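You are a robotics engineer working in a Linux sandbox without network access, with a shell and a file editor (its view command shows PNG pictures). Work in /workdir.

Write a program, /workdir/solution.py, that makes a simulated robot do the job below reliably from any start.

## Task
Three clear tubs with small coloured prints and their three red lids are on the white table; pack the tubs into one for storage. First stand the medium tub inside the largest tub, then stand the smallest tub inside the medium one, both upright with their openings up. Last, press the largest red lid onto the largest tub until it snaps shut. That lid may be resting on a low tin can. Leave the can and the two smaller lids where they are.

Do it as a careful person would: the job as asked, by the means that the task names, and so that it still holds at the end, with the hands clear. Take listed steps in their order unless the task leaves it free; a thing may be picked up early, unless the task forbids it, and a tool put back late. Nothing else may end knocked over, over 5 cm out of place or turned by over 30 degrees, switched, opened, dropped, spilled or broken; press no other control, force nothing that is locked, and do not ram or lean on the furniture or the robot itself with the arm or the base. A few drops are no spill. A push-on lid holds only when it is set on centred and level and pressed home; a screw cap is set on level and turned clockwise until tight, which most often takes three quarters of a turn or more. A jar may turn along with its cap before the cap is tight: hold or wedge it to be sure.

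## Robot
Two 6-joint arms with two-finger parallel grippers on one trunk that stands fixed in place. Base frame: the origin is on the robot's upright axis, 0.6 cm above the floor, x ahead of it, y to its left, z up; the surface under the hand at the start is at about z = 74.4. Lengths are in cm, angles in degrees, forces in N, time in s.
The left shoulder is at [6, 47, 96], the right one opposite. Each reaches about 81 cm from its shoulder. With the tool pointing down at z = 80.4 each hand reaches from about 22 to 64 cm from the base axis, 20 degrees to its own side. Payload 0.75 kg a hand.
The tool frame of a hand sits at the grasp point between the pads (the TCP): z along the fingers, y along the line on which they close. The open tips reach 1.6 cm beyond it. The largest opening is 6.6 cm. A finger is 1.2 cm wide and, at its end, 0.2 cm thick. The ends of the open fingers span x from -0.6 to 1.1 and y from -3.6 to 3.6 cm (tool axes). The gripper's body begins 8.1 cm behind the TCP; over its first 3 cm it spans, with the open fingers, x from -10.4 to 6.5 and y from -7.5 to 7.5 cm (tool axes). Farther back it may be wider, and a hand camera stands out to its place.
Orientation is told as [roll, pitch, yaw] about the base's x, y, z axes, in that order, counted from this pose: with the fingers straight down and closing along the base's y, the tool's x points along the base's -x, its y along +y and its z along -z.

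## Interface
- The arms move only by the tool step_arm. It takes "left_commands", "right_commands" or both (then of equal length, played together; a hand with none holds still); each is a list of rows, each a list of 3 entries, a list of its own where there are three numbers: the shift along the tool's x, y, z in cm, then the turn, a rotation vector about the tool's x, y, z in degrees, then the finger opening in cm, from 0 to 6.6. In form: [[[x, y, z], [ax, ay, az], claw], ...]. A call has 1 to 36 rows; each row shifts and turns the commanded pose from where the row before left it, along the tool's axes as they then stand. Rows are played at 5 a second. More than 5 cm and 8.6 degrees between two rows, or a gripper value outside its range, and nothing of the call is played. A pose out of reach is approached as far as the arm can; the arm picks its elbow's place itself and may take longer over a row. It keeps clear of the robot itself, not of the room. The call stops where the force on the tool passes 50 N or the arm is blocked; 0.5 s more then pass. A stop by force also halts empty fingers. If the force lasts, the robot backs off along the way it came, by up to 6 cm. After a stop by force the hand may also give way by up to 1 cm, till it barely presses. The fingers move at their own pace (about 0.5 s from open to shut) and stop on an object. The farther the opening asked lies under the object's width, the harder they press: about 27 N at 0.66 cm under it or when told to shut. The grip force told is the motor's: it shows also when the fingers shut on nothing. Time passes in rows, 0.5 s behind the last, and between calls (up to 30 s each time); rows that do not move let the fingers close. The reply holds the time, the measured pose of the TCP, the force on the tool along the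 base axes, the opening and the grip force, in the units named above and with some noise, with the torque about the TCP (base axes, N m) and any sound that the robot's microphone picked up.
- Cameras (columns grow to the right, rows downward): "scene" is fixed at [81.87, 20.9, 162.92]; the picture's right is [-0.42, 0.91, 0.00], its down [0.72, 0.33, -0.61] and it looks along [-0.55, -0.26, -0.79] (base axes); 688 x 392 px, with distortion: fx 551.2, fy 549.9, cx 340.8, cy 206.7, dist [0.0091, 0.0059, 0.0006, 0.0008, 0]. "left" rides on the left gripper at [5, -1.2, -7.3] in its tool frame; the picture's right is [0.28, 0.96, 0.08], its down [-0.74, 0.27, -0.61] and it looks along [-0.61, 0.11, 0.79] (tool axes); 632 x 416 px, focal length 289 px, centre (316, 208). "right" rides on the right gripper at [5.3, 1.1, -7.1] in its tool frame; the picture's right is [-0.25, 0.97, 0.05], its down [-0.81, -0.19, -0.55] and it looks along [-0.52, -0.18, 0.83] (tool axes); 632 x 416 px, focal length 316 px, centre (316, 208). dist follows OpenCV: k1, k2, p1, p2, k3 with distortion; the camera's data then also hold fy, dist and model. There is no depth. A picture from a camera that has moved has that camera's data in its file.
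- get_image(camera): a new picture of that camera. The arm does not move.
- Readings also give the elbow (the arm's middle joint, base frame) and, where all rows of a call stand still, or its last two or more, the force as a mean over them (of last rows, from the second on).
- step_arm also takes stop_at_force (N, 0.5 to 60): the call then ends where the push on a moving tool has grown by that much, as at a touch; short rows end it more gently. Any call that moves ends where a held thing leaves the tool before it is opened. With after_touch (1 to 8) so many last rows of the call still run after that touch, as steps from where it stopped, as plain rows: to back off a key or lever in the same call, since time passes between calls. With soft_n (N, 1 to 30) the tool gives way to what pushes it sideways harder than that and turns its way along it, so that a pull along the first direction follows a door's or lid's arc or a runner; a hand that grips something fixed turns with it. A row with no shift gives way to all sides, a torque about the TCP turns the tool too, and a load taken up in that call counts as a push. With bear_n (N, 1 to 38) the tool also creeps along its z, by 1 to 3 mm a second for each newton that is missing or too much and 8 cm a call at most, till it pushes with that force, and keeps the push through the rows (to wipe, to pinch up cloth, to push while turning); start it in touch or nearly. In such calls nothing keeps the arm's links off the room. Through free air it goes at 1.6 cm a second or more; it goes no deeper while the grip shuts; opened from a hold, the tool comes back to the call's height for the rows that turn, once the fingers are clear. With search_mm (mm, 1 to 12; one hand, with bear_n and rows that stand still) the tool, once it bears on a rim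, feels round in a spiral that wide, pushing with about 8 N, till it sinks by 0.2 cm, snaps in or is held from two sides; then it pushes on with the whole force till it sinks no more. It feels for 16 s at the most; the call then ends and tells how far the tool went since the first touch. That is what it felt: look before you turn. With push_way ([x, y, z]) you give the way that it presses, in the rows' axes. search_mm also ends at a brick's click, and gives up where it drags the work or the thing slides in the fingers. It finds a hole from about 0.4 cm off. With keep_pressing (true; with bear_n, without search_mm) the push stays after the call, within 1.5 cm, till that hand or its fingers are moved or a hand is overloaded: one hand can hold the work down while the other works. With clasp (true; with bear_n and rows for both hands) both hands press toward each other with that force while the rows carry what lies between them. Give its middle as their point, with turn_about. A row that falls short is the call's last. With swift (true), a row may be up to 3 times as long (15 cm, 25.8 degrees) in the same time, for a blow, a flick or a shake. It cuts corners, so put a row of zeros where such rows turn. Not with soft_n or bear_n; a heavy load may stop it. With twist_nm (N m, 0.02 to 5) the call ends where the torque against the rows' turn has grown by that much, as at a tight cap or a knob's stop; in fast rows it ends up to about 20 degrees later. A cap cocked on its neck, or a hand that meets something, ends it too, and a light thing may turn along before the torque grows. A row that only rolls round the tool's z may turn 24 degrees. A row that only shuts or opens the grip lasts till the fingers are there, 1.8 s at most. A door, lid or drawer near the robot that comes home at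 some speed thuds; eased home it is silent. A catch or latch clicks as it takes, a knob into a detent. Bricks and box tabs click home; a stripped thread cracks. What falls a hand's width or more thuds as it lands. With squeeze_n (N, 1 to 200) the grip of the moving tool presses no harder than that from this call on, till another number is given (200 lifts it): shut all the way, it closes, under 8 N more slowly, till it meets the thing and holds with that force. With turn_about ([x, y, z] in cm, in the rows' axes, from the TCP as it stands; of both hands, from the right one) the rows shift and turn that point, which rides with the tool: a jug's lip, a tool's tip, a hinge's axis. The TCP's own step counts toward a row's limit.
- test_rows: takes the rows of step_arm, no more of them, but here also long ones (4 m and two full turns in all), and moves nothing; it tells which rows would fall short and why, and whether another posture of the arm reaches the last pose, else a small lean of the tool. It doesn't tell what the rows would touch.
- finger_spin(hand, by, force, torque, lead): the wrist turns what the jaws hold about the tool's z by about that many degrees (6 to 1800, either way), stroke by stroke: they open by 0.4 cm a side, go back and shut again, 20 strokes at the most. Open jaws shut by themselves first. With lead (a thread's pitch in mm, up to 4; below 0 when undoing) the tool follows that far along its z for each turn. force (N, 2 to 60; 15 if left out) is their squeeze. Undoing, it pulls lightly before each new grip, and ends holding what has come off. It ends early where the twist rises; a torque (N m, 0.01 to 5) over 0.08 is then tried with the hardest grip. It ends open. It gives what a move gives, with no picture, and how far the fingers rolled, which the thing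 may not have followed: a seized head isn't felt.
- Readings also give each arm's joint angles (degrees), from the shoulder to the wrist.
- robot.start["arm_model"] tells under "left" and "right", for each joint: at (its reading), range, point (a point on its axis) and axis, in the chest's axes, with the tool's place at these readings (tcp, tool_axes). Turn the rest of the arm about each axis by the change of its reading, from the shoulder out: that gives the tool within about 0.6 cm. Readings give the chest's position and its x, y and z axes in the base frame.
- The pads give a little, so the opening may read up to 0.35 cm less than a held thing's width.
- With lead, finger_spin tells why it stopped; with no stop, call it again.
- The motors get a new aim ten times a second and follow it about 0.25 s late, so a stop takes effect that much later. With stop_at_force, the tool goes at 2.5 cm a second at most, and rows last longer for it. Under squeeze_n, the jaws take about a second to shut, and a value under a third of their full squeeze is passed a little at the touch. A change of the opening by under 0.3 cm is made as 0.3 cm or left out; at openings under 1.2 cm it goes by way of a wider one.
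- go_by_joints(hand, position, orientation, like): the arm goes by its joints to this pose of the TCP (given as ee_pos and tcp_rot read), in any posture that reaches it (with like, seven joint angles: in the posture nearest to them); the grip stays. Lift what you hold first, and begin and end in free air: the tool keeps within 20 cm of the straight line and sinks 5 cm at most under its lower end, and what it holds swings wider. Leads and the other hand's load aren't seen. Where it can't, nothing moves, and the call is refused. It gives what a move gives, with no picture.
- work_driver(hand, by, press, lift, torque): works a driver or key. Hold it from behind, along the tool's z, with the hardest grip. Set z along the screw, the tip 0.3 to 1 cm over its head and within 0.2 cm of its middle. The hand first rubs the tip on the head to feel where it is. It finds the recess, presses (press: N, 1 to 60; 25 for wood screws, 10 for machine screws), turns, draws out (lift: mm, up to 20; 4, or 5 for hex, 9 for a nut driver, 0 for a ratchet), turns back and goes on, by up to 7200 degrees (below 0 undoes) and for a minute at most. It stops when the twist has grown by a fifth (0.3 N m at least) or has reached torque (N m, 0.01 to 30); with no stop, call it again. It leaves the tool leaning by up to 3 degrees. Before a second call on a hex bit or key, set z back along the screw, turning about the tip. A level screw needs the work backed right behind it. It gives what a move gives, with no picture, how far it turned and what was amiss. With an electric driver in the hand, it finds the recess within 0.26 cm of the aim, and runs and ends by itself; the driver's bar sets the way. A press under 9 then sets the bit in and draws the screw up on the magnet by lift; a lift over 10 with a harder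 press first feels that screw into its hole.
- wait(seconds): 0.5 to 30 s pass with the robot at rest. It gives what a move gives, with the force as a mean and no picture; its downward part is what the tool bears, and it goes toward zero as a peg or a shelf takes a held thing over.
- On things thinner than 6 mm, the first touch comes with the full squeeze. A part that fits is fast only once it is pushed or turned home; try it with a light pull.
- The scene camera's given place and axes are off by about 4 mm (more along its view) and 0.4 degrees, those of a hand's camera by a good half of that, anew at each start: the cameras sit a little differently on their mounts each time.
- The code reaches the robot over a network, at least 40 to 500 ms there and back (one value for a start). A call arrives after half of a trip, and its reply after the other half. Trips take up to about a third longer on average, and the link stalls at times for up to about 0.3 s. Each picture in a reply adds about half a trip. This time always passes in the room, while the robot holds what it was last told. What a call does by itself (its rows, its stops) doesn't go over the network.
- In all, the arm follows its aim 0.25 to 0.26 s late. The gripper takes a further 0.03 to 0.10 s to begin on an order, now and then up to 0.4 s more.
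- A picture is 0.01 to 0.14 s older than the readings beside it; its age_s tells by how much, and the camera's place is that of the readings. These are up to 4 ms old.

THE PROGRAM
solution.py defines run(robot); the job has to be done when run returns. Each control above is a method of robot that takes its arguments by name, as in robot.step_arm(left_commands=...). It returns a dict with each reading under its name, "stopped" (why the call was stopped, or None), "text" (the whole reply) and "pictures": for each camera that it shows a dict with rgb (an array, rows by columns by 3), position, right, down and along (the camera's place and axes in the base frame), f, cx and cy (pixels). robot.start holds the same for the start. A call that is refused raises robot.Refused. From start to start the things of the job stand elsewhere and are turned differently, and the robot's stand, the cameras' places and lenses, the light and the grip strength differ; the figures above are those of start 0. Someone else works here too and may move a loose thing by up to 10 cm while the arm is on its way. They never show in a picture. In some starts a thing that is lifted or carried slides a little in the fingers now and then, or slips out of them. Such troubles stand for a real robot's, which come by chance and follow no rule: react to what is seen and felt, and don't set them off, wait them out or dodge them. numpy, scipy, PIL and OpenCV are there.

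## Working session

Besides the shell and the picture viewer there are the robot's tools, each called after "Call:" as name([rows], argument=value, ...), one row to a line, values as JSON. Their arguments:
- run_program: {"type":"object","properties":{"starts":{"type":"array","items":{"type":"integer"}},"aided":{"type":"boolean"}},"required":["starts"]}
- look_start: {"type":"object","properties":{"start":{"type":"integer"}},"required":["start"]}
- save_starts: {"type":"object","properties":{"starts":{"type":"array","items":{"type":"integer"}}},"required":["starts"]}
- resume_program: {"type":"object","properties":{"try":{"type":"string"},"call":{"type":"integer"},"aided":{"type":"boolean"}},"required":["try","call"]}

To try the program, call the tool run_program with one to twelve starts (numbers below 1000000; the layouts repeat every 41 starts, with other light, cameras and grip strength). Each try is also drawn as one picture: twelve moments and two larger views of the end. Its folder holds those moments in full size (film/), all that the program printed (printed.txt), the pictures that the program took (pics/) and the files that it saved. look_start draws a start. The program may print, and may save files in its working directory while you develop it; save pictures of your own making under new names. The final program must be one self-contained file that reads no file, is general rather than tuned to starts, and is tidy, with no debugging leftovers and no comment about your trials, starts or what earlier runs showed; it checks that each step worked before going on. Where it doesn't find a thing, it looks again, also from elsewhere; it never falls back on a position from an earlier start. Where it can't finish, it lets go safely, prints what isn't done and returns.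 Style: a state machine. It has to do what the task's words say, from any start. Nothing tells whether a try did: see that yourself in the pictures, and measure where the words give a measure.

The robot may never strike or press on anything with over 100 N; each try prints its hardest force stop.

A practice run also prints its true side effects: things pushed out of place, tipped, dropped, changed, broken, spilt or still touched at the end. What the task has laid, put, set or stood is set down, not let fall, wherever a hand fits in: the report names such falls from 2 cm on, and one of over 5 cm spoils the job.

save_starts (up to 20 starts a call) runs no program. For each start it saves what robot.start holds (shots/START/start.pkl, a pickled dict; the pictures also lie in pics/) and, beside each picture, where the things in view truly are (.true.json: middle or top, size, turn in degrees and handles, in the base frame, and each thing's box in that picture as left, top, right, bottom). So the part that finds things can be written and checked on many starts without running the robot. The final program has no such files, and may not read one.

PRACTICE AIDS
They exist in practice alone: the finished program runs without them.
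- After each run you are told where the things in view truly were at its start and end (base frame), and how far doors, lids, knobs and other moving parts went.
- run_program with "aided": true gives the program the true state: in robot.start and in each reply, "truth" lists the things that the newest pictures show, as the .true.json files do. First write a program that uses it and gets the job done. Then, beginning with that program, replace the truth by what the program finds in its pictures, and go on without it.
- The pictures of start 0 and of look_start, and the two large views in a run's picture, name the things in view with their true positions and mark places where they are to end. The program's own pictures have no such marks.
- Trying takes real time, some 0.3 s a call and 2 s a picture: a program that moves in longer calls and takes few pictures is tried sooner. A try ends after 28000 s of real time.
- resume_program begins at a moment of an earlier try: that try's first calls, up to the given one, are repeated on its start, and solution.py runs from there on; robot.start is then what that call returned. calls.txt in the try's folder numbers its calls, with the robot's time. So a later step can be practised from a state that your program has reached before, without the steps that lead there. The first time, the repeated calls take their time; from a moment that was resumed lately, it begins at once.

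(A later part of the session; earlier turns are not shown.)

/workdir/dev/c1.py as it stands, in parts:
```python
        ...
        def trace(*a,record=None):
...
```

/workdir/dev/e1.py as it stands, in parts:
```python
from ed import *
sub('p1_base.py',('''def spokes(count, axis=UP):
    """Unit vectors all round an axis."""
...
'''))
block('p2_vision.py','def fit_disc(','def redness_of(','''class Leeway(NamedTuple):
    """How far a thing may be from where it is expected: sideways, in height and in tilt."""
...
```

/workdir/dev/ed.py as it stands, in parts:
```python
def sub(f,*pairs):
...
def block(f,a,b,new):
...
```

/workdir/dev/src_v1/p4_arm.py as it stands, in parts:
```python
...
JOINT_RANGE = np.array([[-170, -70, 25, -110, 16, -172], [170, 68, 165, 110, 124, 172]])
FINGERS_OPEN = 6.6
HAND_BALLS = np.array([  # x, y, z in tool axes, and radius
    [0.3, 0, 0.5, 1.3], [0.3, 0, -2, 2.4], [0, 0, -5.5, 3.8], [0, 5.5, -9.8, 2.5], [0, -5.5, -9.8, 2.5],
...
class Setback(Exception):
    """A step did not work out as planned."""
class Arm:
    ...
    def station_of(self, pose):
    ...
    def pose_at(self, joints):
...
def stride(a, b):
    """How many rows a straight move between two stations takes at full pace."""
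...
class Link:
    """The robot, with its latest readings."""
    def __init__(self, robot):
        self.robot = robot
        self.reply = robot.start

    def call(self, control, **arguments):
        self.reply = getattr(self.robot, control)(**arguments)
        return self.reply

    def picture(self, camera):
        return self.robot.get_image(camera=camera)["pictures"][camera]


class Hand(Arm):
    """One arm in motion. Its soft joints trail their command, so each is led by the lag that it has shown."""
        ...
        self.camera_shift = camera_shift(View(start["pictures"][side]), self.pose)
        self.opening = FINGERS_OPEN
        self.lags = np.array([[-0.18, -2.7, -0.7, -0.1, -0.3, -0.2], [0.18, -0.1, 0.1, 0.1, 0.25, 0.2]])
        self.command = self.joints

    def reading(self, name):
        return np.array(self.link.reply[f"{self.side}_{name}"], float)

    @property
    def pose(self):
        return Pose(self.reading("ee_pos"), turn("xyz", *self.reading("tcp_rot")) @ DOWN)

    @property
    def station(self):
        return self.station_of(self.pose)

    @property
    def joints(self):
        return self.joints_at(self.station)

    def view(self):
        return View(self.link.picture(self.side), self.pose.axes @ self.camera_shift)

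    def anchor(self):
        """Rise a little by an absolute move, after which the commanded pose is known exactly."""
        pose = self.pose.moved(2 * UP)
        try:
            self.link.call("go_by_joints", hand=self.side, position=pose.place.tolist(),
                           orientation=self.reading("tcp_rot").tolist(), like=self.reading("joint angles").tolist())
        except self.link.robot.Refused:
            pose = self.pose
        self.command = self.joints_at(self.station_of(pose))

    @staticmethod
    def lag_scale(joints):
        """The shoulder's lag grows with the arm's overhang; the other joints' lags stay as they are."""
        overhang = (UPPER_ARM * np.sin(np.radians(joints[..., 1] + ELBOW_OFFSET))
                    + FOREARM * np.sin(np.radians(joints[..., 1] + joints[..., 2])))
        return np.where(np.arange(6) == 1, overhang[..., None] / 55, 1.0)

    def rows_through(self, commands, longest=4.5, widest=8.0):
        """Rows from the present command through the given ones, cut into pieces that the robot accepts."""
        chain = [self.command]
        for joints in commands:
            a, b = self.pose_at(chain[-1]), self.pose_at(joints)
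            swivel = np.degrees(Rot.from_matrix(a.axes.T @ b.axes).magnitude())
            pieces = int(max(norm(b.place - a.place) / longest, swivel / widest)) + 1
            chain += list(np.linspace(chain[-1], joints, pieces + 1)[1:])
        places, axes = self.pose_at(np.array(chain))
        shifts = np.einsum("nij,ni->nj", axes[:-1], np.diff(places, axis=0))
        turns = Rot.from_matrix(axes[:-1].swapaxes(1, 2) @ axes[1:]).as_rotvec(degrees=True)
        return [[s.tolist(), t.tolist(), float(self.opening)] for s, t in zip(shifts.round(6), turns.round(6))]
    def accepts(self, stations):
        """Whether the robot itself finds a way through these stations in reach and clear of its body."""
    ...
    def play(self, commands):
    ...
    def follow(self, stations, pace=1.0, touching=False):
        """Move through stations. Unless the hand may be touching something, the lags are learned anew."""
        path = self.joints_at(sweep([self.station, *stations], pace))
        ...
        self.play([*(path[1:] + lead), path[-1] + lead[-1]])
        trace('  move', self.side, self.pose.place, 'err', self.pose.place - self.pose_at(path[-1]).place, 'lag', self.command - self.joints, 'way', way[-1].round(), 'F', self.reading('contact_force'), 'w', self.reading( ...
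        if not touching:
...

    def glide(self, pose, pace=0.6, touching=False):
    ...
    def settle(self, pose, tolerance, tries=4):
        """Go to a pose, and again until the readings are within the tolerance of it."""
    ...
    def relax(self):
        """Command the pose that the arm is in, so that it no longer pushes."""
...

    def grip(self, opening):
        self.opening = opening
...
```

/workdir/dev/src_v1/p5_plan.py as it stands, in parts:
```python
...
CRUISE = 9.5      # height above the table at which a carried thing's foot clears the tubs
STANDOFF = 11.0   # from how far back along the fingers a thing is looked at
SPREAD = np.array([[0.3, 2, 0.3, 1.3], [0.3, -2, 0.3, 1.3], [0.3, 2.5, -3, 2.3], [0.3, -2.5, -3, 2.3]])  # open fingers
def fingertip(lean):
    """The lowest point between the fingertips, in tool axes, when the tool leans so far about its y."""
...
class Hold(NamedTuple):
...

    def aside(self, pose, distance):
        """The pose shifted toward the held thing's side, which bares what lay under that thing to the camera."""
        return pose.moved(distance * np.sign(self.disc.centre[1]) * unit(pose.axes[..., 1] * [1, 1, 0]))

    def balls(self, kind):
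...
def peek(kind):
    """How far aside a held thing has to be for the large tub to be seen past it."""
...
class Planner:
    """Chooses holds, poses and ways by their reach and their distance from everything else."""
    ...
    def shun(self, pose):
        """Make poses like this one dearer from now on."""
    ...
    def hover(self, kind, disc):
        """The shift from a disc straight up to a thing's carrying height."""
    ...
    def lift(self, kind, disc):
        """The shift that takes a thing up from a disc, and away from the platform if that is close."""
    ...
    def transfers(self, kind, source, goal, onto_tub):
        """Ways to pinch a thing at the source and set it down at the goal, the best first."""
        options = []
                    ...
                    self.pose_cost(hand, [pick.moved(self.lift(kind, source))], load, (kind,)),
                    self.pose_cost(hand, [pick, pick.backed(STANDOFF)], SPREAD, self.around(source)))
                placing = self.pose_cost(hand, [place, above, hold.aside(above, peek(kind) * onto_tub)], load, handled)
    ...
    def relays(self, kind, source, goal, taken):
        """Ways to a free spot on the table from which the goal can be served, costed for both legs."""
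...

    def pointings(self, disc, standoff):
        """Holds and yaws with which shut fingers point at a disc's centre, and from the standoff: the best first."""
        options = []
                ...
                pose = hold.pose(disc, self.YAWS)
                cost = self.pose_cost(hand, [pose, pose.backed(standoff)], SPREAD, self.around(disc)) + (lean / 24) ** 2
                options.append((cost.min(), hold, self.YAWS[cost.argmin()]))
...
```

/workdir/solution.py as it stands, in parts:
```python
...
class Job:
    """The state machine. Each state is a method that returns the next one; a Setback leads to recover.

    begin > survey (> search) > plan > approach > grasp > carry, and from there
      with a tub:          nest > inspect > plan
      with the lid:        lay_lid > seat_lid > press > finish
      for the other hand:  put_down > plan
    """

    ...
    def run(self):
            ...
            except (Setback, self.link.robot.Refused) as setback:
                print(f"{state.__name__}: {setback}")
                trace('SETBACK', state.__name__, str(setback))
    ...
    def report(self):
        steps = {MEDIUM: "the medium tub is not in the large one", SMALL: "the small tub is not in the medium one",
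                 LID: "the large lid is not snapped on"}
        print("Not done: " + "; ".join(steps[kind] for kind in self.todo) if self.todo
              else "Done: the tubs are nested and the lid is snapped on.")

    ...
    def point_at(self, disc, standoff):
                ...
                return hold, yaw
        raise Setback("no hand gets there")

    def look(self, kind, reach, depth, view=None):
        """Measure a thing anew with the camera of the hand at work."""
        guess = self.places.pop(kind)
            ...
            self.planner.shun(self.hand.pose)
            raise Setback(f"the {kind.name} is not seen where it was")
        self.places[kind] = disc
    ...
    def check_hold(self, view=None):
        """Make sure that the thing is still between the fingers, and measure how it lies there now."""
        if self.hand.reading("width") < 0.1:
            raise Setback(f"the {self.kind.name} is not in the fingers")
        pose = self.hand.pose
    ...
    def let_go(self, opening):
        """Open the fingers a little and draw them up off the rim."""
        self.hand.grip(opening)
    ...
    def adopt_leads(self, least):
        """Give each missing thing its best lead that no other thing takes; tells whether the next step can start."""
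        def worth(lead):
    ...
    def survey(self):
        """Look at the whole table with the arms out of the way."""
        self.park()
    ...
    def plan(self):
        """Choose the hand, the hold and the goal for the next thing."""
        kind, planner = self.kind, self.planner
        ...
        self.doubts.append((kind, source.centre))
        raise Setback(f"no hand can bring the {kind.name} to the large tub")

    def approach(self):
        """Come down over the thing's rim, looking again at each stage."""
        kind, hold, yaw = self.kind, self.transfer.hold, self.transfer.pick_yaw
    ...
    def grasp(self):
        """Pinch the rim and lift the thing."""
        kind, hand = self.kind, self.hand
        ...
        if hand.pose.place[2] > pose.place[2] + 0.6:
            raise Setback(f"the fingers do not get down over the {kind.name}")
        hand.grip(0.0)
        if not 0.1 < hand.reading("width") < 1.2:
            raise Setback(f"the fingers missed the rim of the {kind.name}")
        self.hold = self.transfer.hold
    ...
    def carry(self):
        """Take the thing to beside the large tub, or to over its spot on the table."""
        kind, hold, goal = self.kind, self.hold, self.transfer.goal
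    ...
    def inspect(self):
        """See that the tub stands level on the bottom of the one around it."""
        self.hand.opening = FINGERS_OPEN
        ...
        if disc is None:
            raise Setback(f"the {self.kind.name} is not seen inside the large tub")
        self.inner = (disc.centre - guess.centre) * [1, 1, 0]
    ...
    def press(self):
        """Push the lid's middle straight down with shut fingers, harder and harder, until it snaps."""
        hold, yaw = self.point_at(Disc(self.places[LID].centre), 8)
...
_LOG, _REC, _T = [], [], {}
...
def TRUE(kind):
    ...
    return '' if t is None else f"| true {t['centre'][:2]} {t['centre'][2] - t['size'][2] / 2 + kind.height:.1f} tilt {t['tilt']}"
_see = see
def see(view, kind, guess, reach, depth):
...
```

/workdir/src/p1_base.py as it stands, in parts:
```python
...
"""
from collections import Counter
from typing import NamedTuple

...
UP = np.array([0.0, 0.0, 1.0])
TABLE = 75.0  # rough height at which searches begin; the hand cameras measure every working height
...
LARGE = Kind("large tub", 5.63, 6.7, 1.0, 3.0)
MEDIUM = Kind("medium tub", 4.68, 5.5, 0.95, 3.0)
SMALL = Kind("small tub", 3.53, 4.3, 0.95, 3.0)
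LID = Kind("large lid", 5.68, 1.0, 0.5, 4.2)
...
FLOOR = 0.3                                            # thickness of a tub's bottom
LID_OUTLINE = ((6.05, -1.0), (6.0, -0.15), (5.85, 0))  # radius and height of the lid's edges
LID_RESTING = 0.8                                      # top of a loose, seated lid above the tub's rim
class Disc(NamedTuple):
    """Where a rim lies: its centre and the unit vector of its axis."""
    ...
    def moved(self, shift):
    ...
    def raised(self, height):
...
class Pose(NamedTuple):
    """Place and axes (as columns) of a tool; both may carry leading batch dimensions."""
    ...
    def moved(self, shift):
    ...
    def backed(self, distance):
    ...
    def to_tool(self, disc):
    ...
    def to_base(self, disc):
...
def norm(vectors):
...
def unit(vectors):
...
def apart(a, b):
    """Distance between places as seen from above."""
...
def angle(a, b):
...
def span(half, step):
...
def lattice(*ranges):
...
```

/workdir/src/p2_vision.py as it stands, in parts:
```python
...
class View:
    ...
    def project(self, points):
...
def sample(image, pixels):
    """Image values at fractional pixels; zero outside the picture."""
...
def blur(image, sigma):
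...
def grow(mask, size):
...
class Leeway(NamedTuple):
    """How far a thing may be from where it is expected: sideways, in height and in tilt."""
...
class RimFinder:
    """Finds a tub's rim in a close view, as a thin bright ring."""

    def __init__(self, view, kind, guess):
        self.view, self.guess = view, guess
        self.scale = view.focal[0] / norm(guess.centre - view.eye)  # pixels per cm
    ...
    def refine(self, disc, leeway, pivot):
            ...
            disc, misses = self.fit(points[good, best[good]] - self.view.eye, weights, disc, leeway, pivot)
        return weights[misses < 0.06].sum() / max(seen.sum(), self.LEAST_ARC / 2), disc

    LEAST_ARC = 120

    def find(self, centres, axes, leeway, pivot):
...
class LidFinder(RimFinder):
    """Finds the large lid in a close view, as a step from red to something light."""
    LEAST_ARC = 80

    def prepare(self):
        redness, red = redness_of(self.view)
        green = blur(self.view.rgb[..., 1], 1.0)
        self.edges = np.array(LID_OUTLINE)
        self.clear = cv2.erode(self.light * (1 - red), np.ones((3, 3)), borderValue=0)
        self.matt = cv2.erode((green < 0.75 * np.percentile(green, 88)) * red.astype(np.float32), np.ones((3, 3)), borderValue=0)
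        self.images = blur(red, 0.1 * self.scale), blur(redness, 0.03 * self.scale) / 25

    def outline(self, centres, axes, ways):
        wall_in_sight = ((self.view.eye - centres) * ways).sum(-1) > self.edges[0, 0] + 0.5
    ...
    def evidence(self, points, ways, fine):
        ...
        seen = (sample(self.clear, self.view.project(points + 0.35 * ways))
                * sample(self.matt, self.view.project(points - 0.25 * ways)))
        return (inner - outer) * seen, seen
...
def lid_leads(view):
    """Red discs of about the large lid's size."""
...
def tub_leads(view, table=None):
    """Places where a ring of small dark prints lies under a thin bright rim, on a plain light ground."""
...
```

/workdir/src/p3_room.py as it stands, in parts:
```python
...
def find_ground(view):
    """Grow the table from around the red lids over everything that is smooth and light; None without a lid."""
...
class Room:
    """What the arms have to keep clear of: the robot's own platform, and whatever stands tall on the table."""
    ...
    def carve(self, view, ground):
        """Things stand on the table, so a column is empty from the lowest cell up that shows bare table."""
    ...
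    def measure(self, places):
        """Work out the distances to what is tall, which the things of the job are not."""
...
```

View /workdir/dev/t.png

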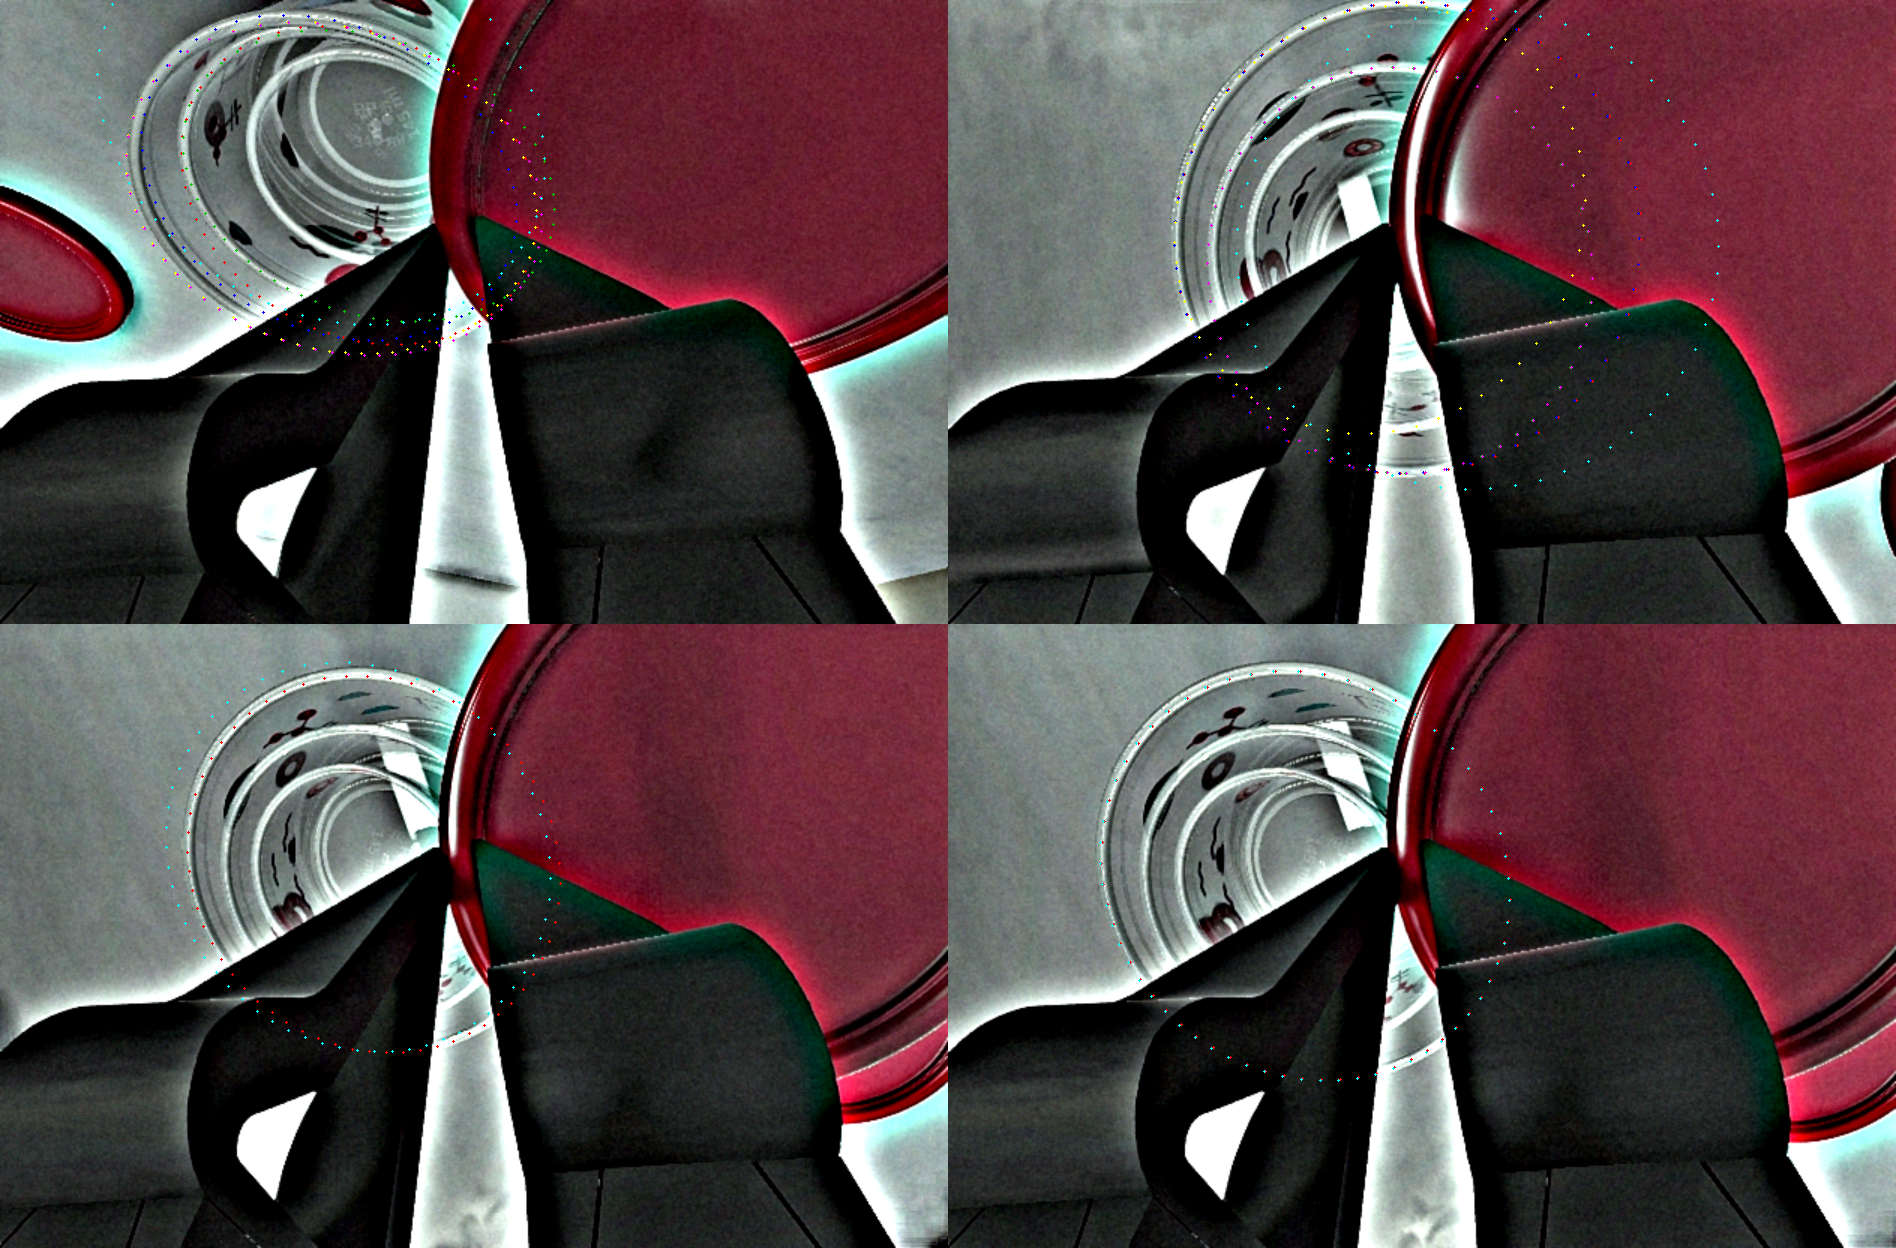

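```bash
cd /workdir/dev; cat > e2.py <<'EOF'
from ed import *
sub('p2_vision.py',('''        green = blur(self.view.rgb[..., 1], 1.0)
        self.edges = np.array(LID_OUTLINE)
        self.clear = cv2.erode(self.light * (1 - red), np.ones((3, 3)), borderValue=0)
        self.matt = cv2.erode((green < 0.75 * np.percentile(green, 88)) * red.astype(np.float32), np.ones((3, 3)), borderValue=0)
        self.images = blur(red, 0.1 * self.scale), blur(redness, 0.03 * self.scale) / 25
''','''        self.edges = np.array(LID_OUTLINE)
        red = ~grow(~grow(red, 13), 13)  # closed over glints
        self.clear = cv2.erode(self.light * ~red, np.ones((3, 3)), borderValue=0)
        self.uncovered = cv2.erode(np.maximum(self.light, grow(red, 5)), np.ones((5, 5)), borderValue=0)
        self.images = blur(red, 0.1 * self.scale), blur(redness, 0.03 * self.scale) / 25
'''),('sample(self.matt, self.view.project(points - 0.25 * ways))','sample(self.uncovered, self.view.project(points - 0.15 * ways))'),
('''        return weights[misses < 0.06].sum() / max(seen.sum(), self.LEAST_ARC / 2), disc

    LEAST_ARC = 120
''','''        return weights[misses < 0.06].sum() / max(seen.sum(), self.LEAST_ARC / 2), disc
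'''),('''as a thin bright ring."""

''','''as a thin bright ring."""
    LEAST_ARC = 120  # that should be in sight

'''),('LEAST_ARC = 80','LEAST_ARC = 70'))
sub('p4_arm.py',('''    def grip(self, opening):''','''    def yielding(self, force):
        """How far the commands have to lie beyond the joints for the tool to push down with this force."""
        joints = self.joints
        levers = np.degrees(self.pose_at(joints - np.eye(6) / 2).place - self.pose_at(joints + np.eye(6) / 2).place)
        return COMPLIANCE * force * levers[:, 2] / 100

    def grip(self, opening):'''),
('FINGERS_OPEN = 6.6\n','COMPLIANCE = np.array([0.33, 0.33, 0.2, 0.45, 0.45, 0.45])  # degrees per N m\nFINGERS_OPEN = 6.6\n'),
('''        self.reply = robot.start

''','''        self.reply = robot.start
        self.snaps = 0  # heard so far

'''),('''(**arguments)
        return self.reply''','''(**arguments)
        self.snaps += "snap" in self.reply["text"]
        return self.reply'''))
sub('p5_plan.py',('''    def aside(self, pose, distance):
        """The pose shifted toward the held thing's side, which bares what lay under that thing to the camera."""
        return pose.moved(distance * np.sign(self.disc.centre[1]) * unit(pose.axes[..., 1] * [1, 1, 0]))
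''','''    @property
    def side(self):
        """The sign of the tool's y on which the held thing's centre lies."""
        return np.sign(self.disc.centre[1])

    @property
    def pinch(self):
        """The point of the rim that is between the fingers, in tool axes."""
        tip = fingertip(self.lean)
        return tip + self.disc.axis * ((self.disc.centre - tip) @ self.disc.axis)

    def inward(self, pose):
        """The level direction from the fingers to the held thing's centre."""
        return self.side * unit(pose.axes[..., 1] * [1, 1, 0])

    def aside(self, pose, distance):
        """The pose shifted toward the held thing's side, which bares what lay under that thing to the camera."""
        return pose.moved(distance * self.inward(pose))

    def viewing(self, pose, standoff):
        """The pose drawn back so that the camera has in sight what would be held at that pose."""
        return pose.moved(standoff * pose.axes @ [0.28, 0.3 * self.side, -1])

    def berth(self, kind, goal, yaw, rims):
        """The shift from the goal at which the tub and the outer finger have room in the rims, as low as may be."""
        rise = np.arange(0, 5, 0.25)[:, None]
        finger = np.r_[[0.75, 0.7, 1.6] + rise * [0.2, 0.42, -1], [-0.22, 0.7, 1.6] + rise * [-0.36, 0.42, -1]]
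        pose, shifts = self.pose(goal, yaw), lattice(span(0.8, 0.1), span(0.8, 0.1), np.arange(0.2, 1.25, 0.1))
        points = pose.place + (finger * [1, -self.side, 1]) @ pose.axes.T + shifts[:, None]
        room = np.min([np.minimum(
            np.where((points - disc.centre) @ disc.axis < 0.1, outer.radius - 0.15 - apart(points, disc.centre), 9).min(1),
            outer.radius - kind.radius - 0.3 - apart(goal.centre + shifts, disc.centre)) for outer, disc in rims.items()], 0)
        best = (np.minimum(room, 0.2) + 0.05 * room - 0.12 * shifts[:, 2]).argmax()
        trace('  berth', shifts[best], room[best])
        return shifts[best]
'''),('[pick, pick.backed(STANDOFF)]','[pick, hold.viewing(pick, STANDOFF)]'),('[pose, pose.backed(standoff)]','[pose, hold.viewing(pose, STANDOFF)]'),
('def pointings(self, disc, standoff):','def pointings(self, disc):'),("a disc's centre, and from the standoff: the best first","a disc's centre, the best first"),
('STANDOFF = 11.0 ','STANDOFF = 10.0 '))
EOF
python3 e2.py; cat > ../src/p6_job.py <<'EOF'
# ------------------------------------------------------------------------------------------------
# The job
# ------------------------------------------------------------------------------------------------

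PARKED = np.array([0.0, 24, 32, 0, 0, 0])  # station: drawn in, and higher than anything on the table
NESTED = {MEDIUM: FLOOR + MEDIUM.height - LARGE.height,  # where each rim ends, counted from the large tub's
          SMALL: 2 * FLOOR + SMALL.height - LARGE.height,
          LID: LID_RESTING}
ROUGH = Leeway(4.5, 1.3, 7.0)  # for a thing that was last seen from elsewhere
NEAR = Leeway(1.5, 0.8, 4.0)   # ... from a little farther off
CLOSE = Leeway(1.0, 0.4, 2.0)  # ... from almost here
PATIENCE = 16                  # setbacks after which the job is given up


class Job:
    """The state machine. Each state is a method that returns the next one; a Setback leads to recover.

    begin > survey (> search) > plan > approach > grasp > carry, and from there
      with a tub:          nest > inspect > plan
      with the lid:        lay_lid > press > finish
      for the other hand:  put_down > plan
    """

    def __init__(self, robot):
        self.link = Link(robot)
        self.hands = [Hand(self.link, side) for side in ("left", "right")]
        self.room = Room()
        self.places = {}  # kind: where it was last seen lying
        self.planner = Planner(self.hands, self.room, self.places)
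        self.todo = [MEDIUM, SMALL, LID]
        self.leads, self.doubts = [], []
        self.lookouts = cycle([(hand, np.array([bearing * np.sign(hand.shoulder[1]), out, 32, 0, 0, 0]))
                               for bearing in (-60, -25, 10, 50) for out in (24, 42) for hand in self.hands])
        self.hand = self.hands[0]  # the one at work
        self.transfer = self.hold = self.source = self.inner = None
        self.table_measured = False

    def run(self):
        state, setbacks = self.begin, 0
        while state:
            trace('STATE', state.__name__, self.link.reply['time'])
            try:
                state = state()
            except (Setback, self.link.robot.Refused) as setback:
                print(f"{state.__name__}: {setback}")
                trace('SETBACK', state.__name__, str(setback))
                setbacks += 1
                state = self.recover if setbacks < PATIENCE else self.give_up if setbacks < PATIENCE + 3 else None
        self.report()

    def report(self):
        steps = {MEDIUM: "the medium tub is not in the large one", SMALL: "the small tub is not in the medium one",
                 LID: "the large lid is not snapped on"}
        print("Not done: " + "; ".join(steps[kind] for kind in self.todo) if self.todo
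              else "Done: the tubs are nested and the lid is snapped on.")

    @property
    def kind(self):
        return self.todo[0]

    # -- moving and looking --

    def travel(self, hand, station, load=SPREAD):
        route = self.planner.route(hand, hand.station, station, load)
        trace('  route', len(route), station)
        hand.follow(route)

    def park(self, but=None):
        for hand in self.hands:
            if hand is not but and stride(hand.station, PARKED) > 1:
                self.travel(hand, PARKED)

    def reach_out(self, hand, station):
        """Bring an empty hand to a station with its fingers open, the other hand being out of the way."""
        self.park(but=hand)
        self.hand, hand.opening = hand, FINGERS_OPEN
        self.travel(hand, station)

    def point_at(self, disc):
        """Bring the better hand to look at a disc, ready to touch its centre; gives the hold and yaw for that."""
        for hold, yaw in self.planner.pointings(disc)[:4]:
            station = hold.hand.station_of(hold.viewing(hold.pose(disc, yaw), STANDOFF))
            self.park(but=hold.hand)
            if hold.hand.accepts([station]):
                self.reach_out(hold.hand, station)
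                return hold, yaw
        raise Setback("no hand gets there")

    def look(self, kind, leeway, view=None):
        """Measure a thing anew with the camera of the hand at work."""
        guess = self.places.pop(kind)
        if leeway is ROUGH:
            guess = Disc(guess.centre)
            leeway = leeway._replace(depth=4.0 if kind is LID else leeway.depth + (not self.table_measured))
        disc = see(view or self.hand.view(), kind, guess, leeway)
        if disc is None:
            self.doubts.append((kind, guess.centre))
            self.planner.shun(self.hand.pose)
            raise Setback(f"the {kind.name} is not seen where it was")
        self.places[kind] = disc
        trace('  saw', kind.name, disc.centre, np.degrees(disc.axis[:2]), TRUE(kind))
        return disc

    def check_hold(self, view=None):
        """Make sure that the thing is still between the fingers, and measure how it lies there now."""
        if self.hand.reading("width") < 0.1:
            raise Setback(f"the {self.kind.name} is not in the fingers")
        pose, planned = self.hand.pose, self.transfer.hold
        disc = see_held(view or self.hand.view(), self.kind, pose.to_base(planned.disc), pose.place + pose.axes @ planned.pinch)
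        trace('  held', None if disc is None else (pose.to_tool(disc).centre - planned.disc.centre, np.degrees(pose.to_tool(disc).axis - planned.disc.axis)), TRUE(self.kind))
        if disc is not None:
            self.hold = planned._replace(disc=pose.to_tool(disc))

    def let_go(self, opening):
        """Open the fingers a little and draw them up off the rim."""
        self.hand.grip(opening)
        self.hold = None
        self.hand.glide(self.hand.pose.moved(3.5 * UP), 0.2)

    def set_down(self, disc, yaw):
        """Lower the held thing from above a disc onto it, and let go."""
        self.hand.glide(self.hold.pose(disc.raised(0.3), yaw), 0.3, touching=True)
        self.places[self.kind] = disc
        self.let_go(2.5)

    def get_clear(self):
        """Set back what the hand at work still holds, and raise it off the things."""
        hand = self.hand
        if self.hold and hand.reading("width") > 0.1:
            kind, yaw = self.kind, self.transfer.pick_yaw
            hand.glide(hand.pose.moved(self.planner.hover(kind, hand.pose.to_base(self.hold.disc))), 0.3)
            above = self.hold.pose(self.source, yaw).moved(self.planner.lift(kind, self.source))
            self.travel(hand, hand.station_of(above), self.hold.balls(kind))
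            self.check_hold()
            self.set_down(self.source, yaw)
        self.hold = None
        if hand.pose.place[2] < TABLE + 14:
            hand.grip(max(hand.opening, 1.5))
            hand.glide(hand.pose.moved(5 * UP), 0.3)

    def adopt_leads(self):
        """Give each missing thing its best lead that no other thing takes; tells whether the next step can start."""
        def worth(lead):
            return lead.score - 0.25 * sum(k is lead.kind and apart(c, lead.centre) < 3 for k, c in self.doubts)

        for lead in sorted(self.leads, key=worth, reverse=True):
            wanted = lead.kind in (LARGE, *self.todo) and lead.kind not in self.places and worth(lead) > 0.7
            if wanted and all(LID in (kind, lead.kind) or apart(disc.centre, lead.centre) > kind.radius + 2
                              for kind, disc in self.places.items()):
                self.places[lead.kind] = Disc(lead.centre + (self.planner.table - TABLE) * UP)
                trace('  lead', lead.kind.name, lead.centre, worth(lead), TRUE(lead.kind))
        self.room.measure(self.places)
        return LARGE in self.places and self.kind in self.places

    # -- states --

    def begin(self):
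        for hand in self.hands:
            hand.anchor()
        return self.survey

    def survey(self):
        """Look at the whole table with the arms out of the way."""
        self.park()
        pictures = [self.link.picture("scene")] + [self.link.robot.start["pictures"]["scene"]] * (not self.leads)
        self.leads = []
        for view in map(View, pictures):
            ground = find_ground(view)
            if ground:
                self.room.carve(view, ground)
            self.leads += [*tub_leads(view, ground), *lid_leads(view)]
        return self.plan if self.adopt_leads() else self.search

    def search(self):
        """Look for what the fixed camera does not show from high over the table, with the hands' cameras."""
        for hand, station in islice(self.lookouts, 16):
            self.reach_out(hand, station)
            view = hand.view()
            self.leads += [*tub_leads(view), *lid_leads(view)]
            if self.adopt_leads():
                return self.plan
        self.doubts.clear()
        raise Setback(f"the {(self.kind if LARGE in self.places else LARGE).name} is nowhere to be seen")

    def plan(self):
        """Choose the hand, the hold and the goal for the next thing."""
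        kind, planner = self.kind, self.planner
        if kind not in self.places or LARGE not in self.places:
            return self.survey
        source, goal = Disc(self.places[kind].centre), Disc(self.places[LARGE].centre).raised(NESTED[kind])
        options = planner.transfers(kind, source, goal, True)
        if not options or options[0].cost > 4:
            taken = [lead.centre for lead in self.leads if lead.kind is LID] + [d.centre for d in self.places.values()]
            options = sorted(options + planner.relays(kind, source, goal, taken), key=lambda o: o.cost)
        for option in options[:6]:
            hold, pick = option.hold, option.hold.pose(source, option.pick_yaw)
            self.park(but=hold.hand)
            trace('  option', hold.hand.side, option.cost, hold.lean, hold.disc.centre, hold.hand.station_of(pick), option.goal.centre)
            if hold.hand.accepts([hold.hand.station_of(pose) for pose in (hold.viewing(pick, STANDOFF), pick.moved(-0.5 * UP))]):
                self.transfer = option
                return self.approach
        del self.places[kind]
        self.doubts.append((kind, source.centre))
        raise Setback(f"no hand can bring the {kind.name} to the large tub")

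    def approach(self):
        """Come down over the thing's rim, looking again at each stage."""
        kind, hold, yaw = self.kind, self.transfer.hold, self.transfer.pick_yaw
        hand = hold.hand
        self.reach_out(hand, hand.station_of(hold.viewing(hold.pose(Disc(self.places[kind].centre), yaw), STANDOFF)))
        disc = self.look(kind, ROUGH)
        hand.glide(hold.viewing(hold.pose(disc.raised(2), yaw), 4))
        disc = self.look(kind, NEAR)
        hand.opening = kind.opening
        hand.glide(hold.pose(disc.raised(2.5), yaw), 0.4)
        self.source = self.look(kind, CLOSE)
        return self.grasp

    def grasp(self):
        """Pinch the rim and lift the thing."""
        kind, hand = self.kind, self.hand
        pose = self.transfer.hold.pose(self.source.raised(2.5), self.transfer.pick_yaw).moved(-2.5 * UP)
        if kind is LID:
            hand.glide(pose.moved(-0.2 * UP), 0.15, touching=True)
            hand.relax()
            trace('  touch', hand.pose.place - pose.place)
        else:
            self.planner.table, self.table_measured = self.source.centre[2] - kind.height, True
            hand.glide(pose, 0.25, touching=True)
        if hand.pose.place[2] > pose.place[2] + 0.6:
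            raise Setback(f"the fingers do not get down over the {kind.name}")
        hand.grip(0.0)
        if not 0.1 < hand.reading("width") < 1.2:
            raise Setback(f"the fingers missed the rim of the {kind.name}")
        self.hold = self.transfer.hold
        del self.places[kind]
        hand.glide(pose.moved(self.planner.lift(kind, self.source)), 0.5)
        self.check_hold()
        return self.carry

    def carry(self):
        """Take the thing to beside the large tub, or to over its spot on the table."""
        kind, hold, goal = self.kind, self.hold, self.transfer.goal
        above = hold.pose(goal, self.transfer.place_yaw).moved(self.planner.hover(kind, goal))
        onto_tub = apart(goal.centre, self.places[LARGE].centre) < LARGE.radius
        self.travel(self.hand, self.hand.station_of(hold.aside(above, peek(kind) * onto_tub)), hold.balls(kind))
        view = self.hand.view()
        self.check_hold(view)
        if not onto_tub:
            return self.put_down
        self.look(LARGE, ROUGH, view)
        return self.lay_lid if kind is LID else self.nest

    def put_down(self):
        """Set the thing down where the other hand can take it."""
        self.set_down(self.transfer.goal, self.transfer.place_yaw)
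        return self.plan

    def nest(self):
        """Lower the tub into the large one, off centre by the room that the outer finger needs."""
        kind, hand, yaw = self.kind, self.hand, self.transfer.place_yaw
        entry = kind.height + 1.5
        hand.glide(self.hold.aside(self.hold.pose(self.places[LARGE].raised(entry), yaw), peek(kind) - 1))
        view = hand.view()
        self.check_hold(view)
        mouth = self.look(LARGE, NEAR, view)
        rims = {LARGE: mouth}
        if kind is SMALL:
            guess = mouth.raised(NESTED[MEDIUM]).moved(self.inner)
            rims[MEDIUM] = see(view, MEDIUM, guess, CLOSE._replace(depth=0.25)) or guess
            mouth = rims[MEDIUM].raised(-NESTED[MEDIUM])
        hand.glide(self.hold.aside(self.hold.pose(mouth.raised(entry), yaw), 0.4), 0.4)
        view = hand.view()
        self.check_hold(view)
        trace('  above', TRUE(LARGE), (see(view, LARGE, rims[LARGE], CLOSE) or Disc(0 * UP)).centre - rims[LARGE].centre)
        shift = self.hold.berth(kind, mouth.raised(NESTED[kind]), yaw, rims)
        top = self.hold.pose(mouth.raised(entry), yaw).moved(shift * [1, 1, 0])
        drop = entry - NESTED[kind] - shift[2]
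        hand.settle(top.moved(-0.7 * UP), 0.3, 2)
        hand.glide(top.moved((1.8 - drop) * UP), 0.3, touching=True)
        trace('  mid', self.check_hold(), TRUE(LARGE))
        hand.glide(top.moved(-drop * UP), 0.2, touching=True)
        trace('  low', hand.pose.place - top.place + drop * UP, self.check_hold(), TRUE(LARGE))
        self.let_go(1.0)
        return self.inspect

    def inspect(self):
        """See that the tub stands level on the bottom of the one around it."""
        self.hand.opening = FINGERS_OPEN
        self.hand.glide(self.transfer.hold.viewing(self.hand.pose, 6))
        view = self.hand.view()
        guess = self.look(LARGE, NEAR._replace(reach=2.5), view).raised(NESTED[self.kind])
        disc = see(view, self.kind, guess, Leeway(1.8, 0.5, 4))
        trace('  inside', None if disc is None else (disc.centre - guess.centre, angle(disc.axis, guess.axis)), TRUE(self.kind))
        if disc is None:
            raise Setback(f"the {self.kind.name} is not seen inside the large tub")
        self.inner = (disc.centre - guess.centre) * [1, 1, 0]
        self.todo.pop(0)
        return self.plan

    def lay_lid(self):
        """Hook the slanted lid's far edge over the rim, which centres it, and lower it like a hinged one."""
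        hand, yaw = self.hand, self.transfer.place_yaw
        for aside, leeway in ((8.5, NEAR), (5.5, CLOSE)):
            hand.glide(self.hold.aside(self.hold.pose(self.places[LARGE].raised(2.6), yaw), aside), 0.3)
            view = hand.view()
            self.check_hold(view)
            rim = self.look(LARGE, leeway, view)
        seated = self.hold.pose(rim.raised(LID_RESTING), yaw)
        inward = self.hold.inward(seated)
        hinge = rim.centre + LARGE.radius * unit(inward - rim.axis * (inward @ rim.axis))

        def slanted(slant, beyond, height):
            tip = Rot.from_rotvec(slant * np.cross(UP, inward), degrees=True).as_matrix()
            return Pose(hinge + tip @ (seated.place - hinge) + beyond * inward + height * UP + ERR(inward), tip @ seated.axes)

        hand.glide(slanted(9, 1.2, 1.3), 0.3)
        hand.settle(slanted(9, 1.2, 0.9), 0.2, 3)
        hand.glide(slanted(9, 1.0, -0.5), 0.12, touching=True)
        trace('  down', self.check_hold(), TRUE(LARGE))
        hand.glide(slanted(9, -0.4, -0.5), 0.08, touching=True)
        trace('  hooked', self.check_hold(), TRUE(LARGE))
        hand.glide(slanted(0, -0.7, -0.1), 0.08, touching=True)
        trace('  lowered', self.check_hold(), TRUE(LARGE))
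        self.places[LARGE] = rim.moved(-0.5 * inward)
        self.places[LID] = self.places[LARGE].raised(LID_RESTING)
        self.let_go(2.2)
        trace('  LAID', hand.view() and TRUE(LID), TRUE(LARGE))
        return self.press

    def press(self):
        """Push the lid's middle straight down with shut fingers, harder and harder, until it snaps."""
        hold, yaw = self.point_at(Disc(self.places[LID].centre))
        hand, snaps = self.hand, self.link.snaps
        before = self.look(LID, ROUGH)
        hand.opening = 0.0
        hand.glide(hold.pose(before.raised(1.5), yaw), 0.4)
        hand.glide(hold.pose(before.raised(-LID.bite), yaw), 0.2, touching=True)
        rest, touch, per_newton = hand.command, hand.pose, hand.yielding(1)
        for force in range(6, 60, 4):
            hand.play([rest + force * per_newton] * 2)
            trace('  press', force, hand.pose.place - touch.place, hand.reading('contact_force'), hand.command - hand.joints, per_newton * 10, self.link.snaps)
            if self.link.snaps > snaps or norm(hand.reading("contact_force")) > 43:
                break
        trace('  pressed', hand.view() and TRUE(LID), TRUE(LARGE))
        hand.play([(rest + hand.command) / 2, rest])
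        hand.glide(touch.moved(2 * UP), 0.3)
        hand.opening = FINGERS_OPEN
        hand.glide(hold.viewing(hold.pose(before, yaw), STANDOFF))
        after = self.look(LID, NEAR._replace(reach=3.0))
        trace('  AFTER', after.centre - before.centre, np.degrees(after.axis - before.axis), self.link.snaps)
        if self.link.snaps == snaps:
            raise Setback("the lid does not snap")
        self.todo.pop(0)
        return self.finish

    def finish(self):
        self.park()

    def recover(self):
        """Get the hand clear and start the step afresh."""
        self.get_clear()
        return self.plan

    def give_up(self):
        self.get_clear()
        return self.finish


def run(robot):
    Job(robot).run()
EOF
python3 - <<'EOF'
from ed import *
sub('p1_base.py',('from collections import Counter\n','from itertools import cycle, islice\n'))
block('./dbg.txt','_see = see','_vinit','''_see, _see_held = see, see_held
def see(view, kind, guess, leeway, *a):
    d = _see(view, kind, guess, leeway, *a)
    _REC.append(('see', view.n, kind.name, tuple(guess), tuple(leeway), None, d and tuple(d), dict(_T)))
    return d
def see_held(view, kind, guess, pinch):
    d = _see_held(view, kind, guess, pinch)
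    _REC.append(('see', view.n, kind.name, tuple(guess), None, pinch, d and tuple(d), dict(_T)))
    return d
def ERR(inward): return 0
''')
EOF
cd ..; sh dev/mk.sh 'PATIENCE=4'
```

```text
(no output)
```

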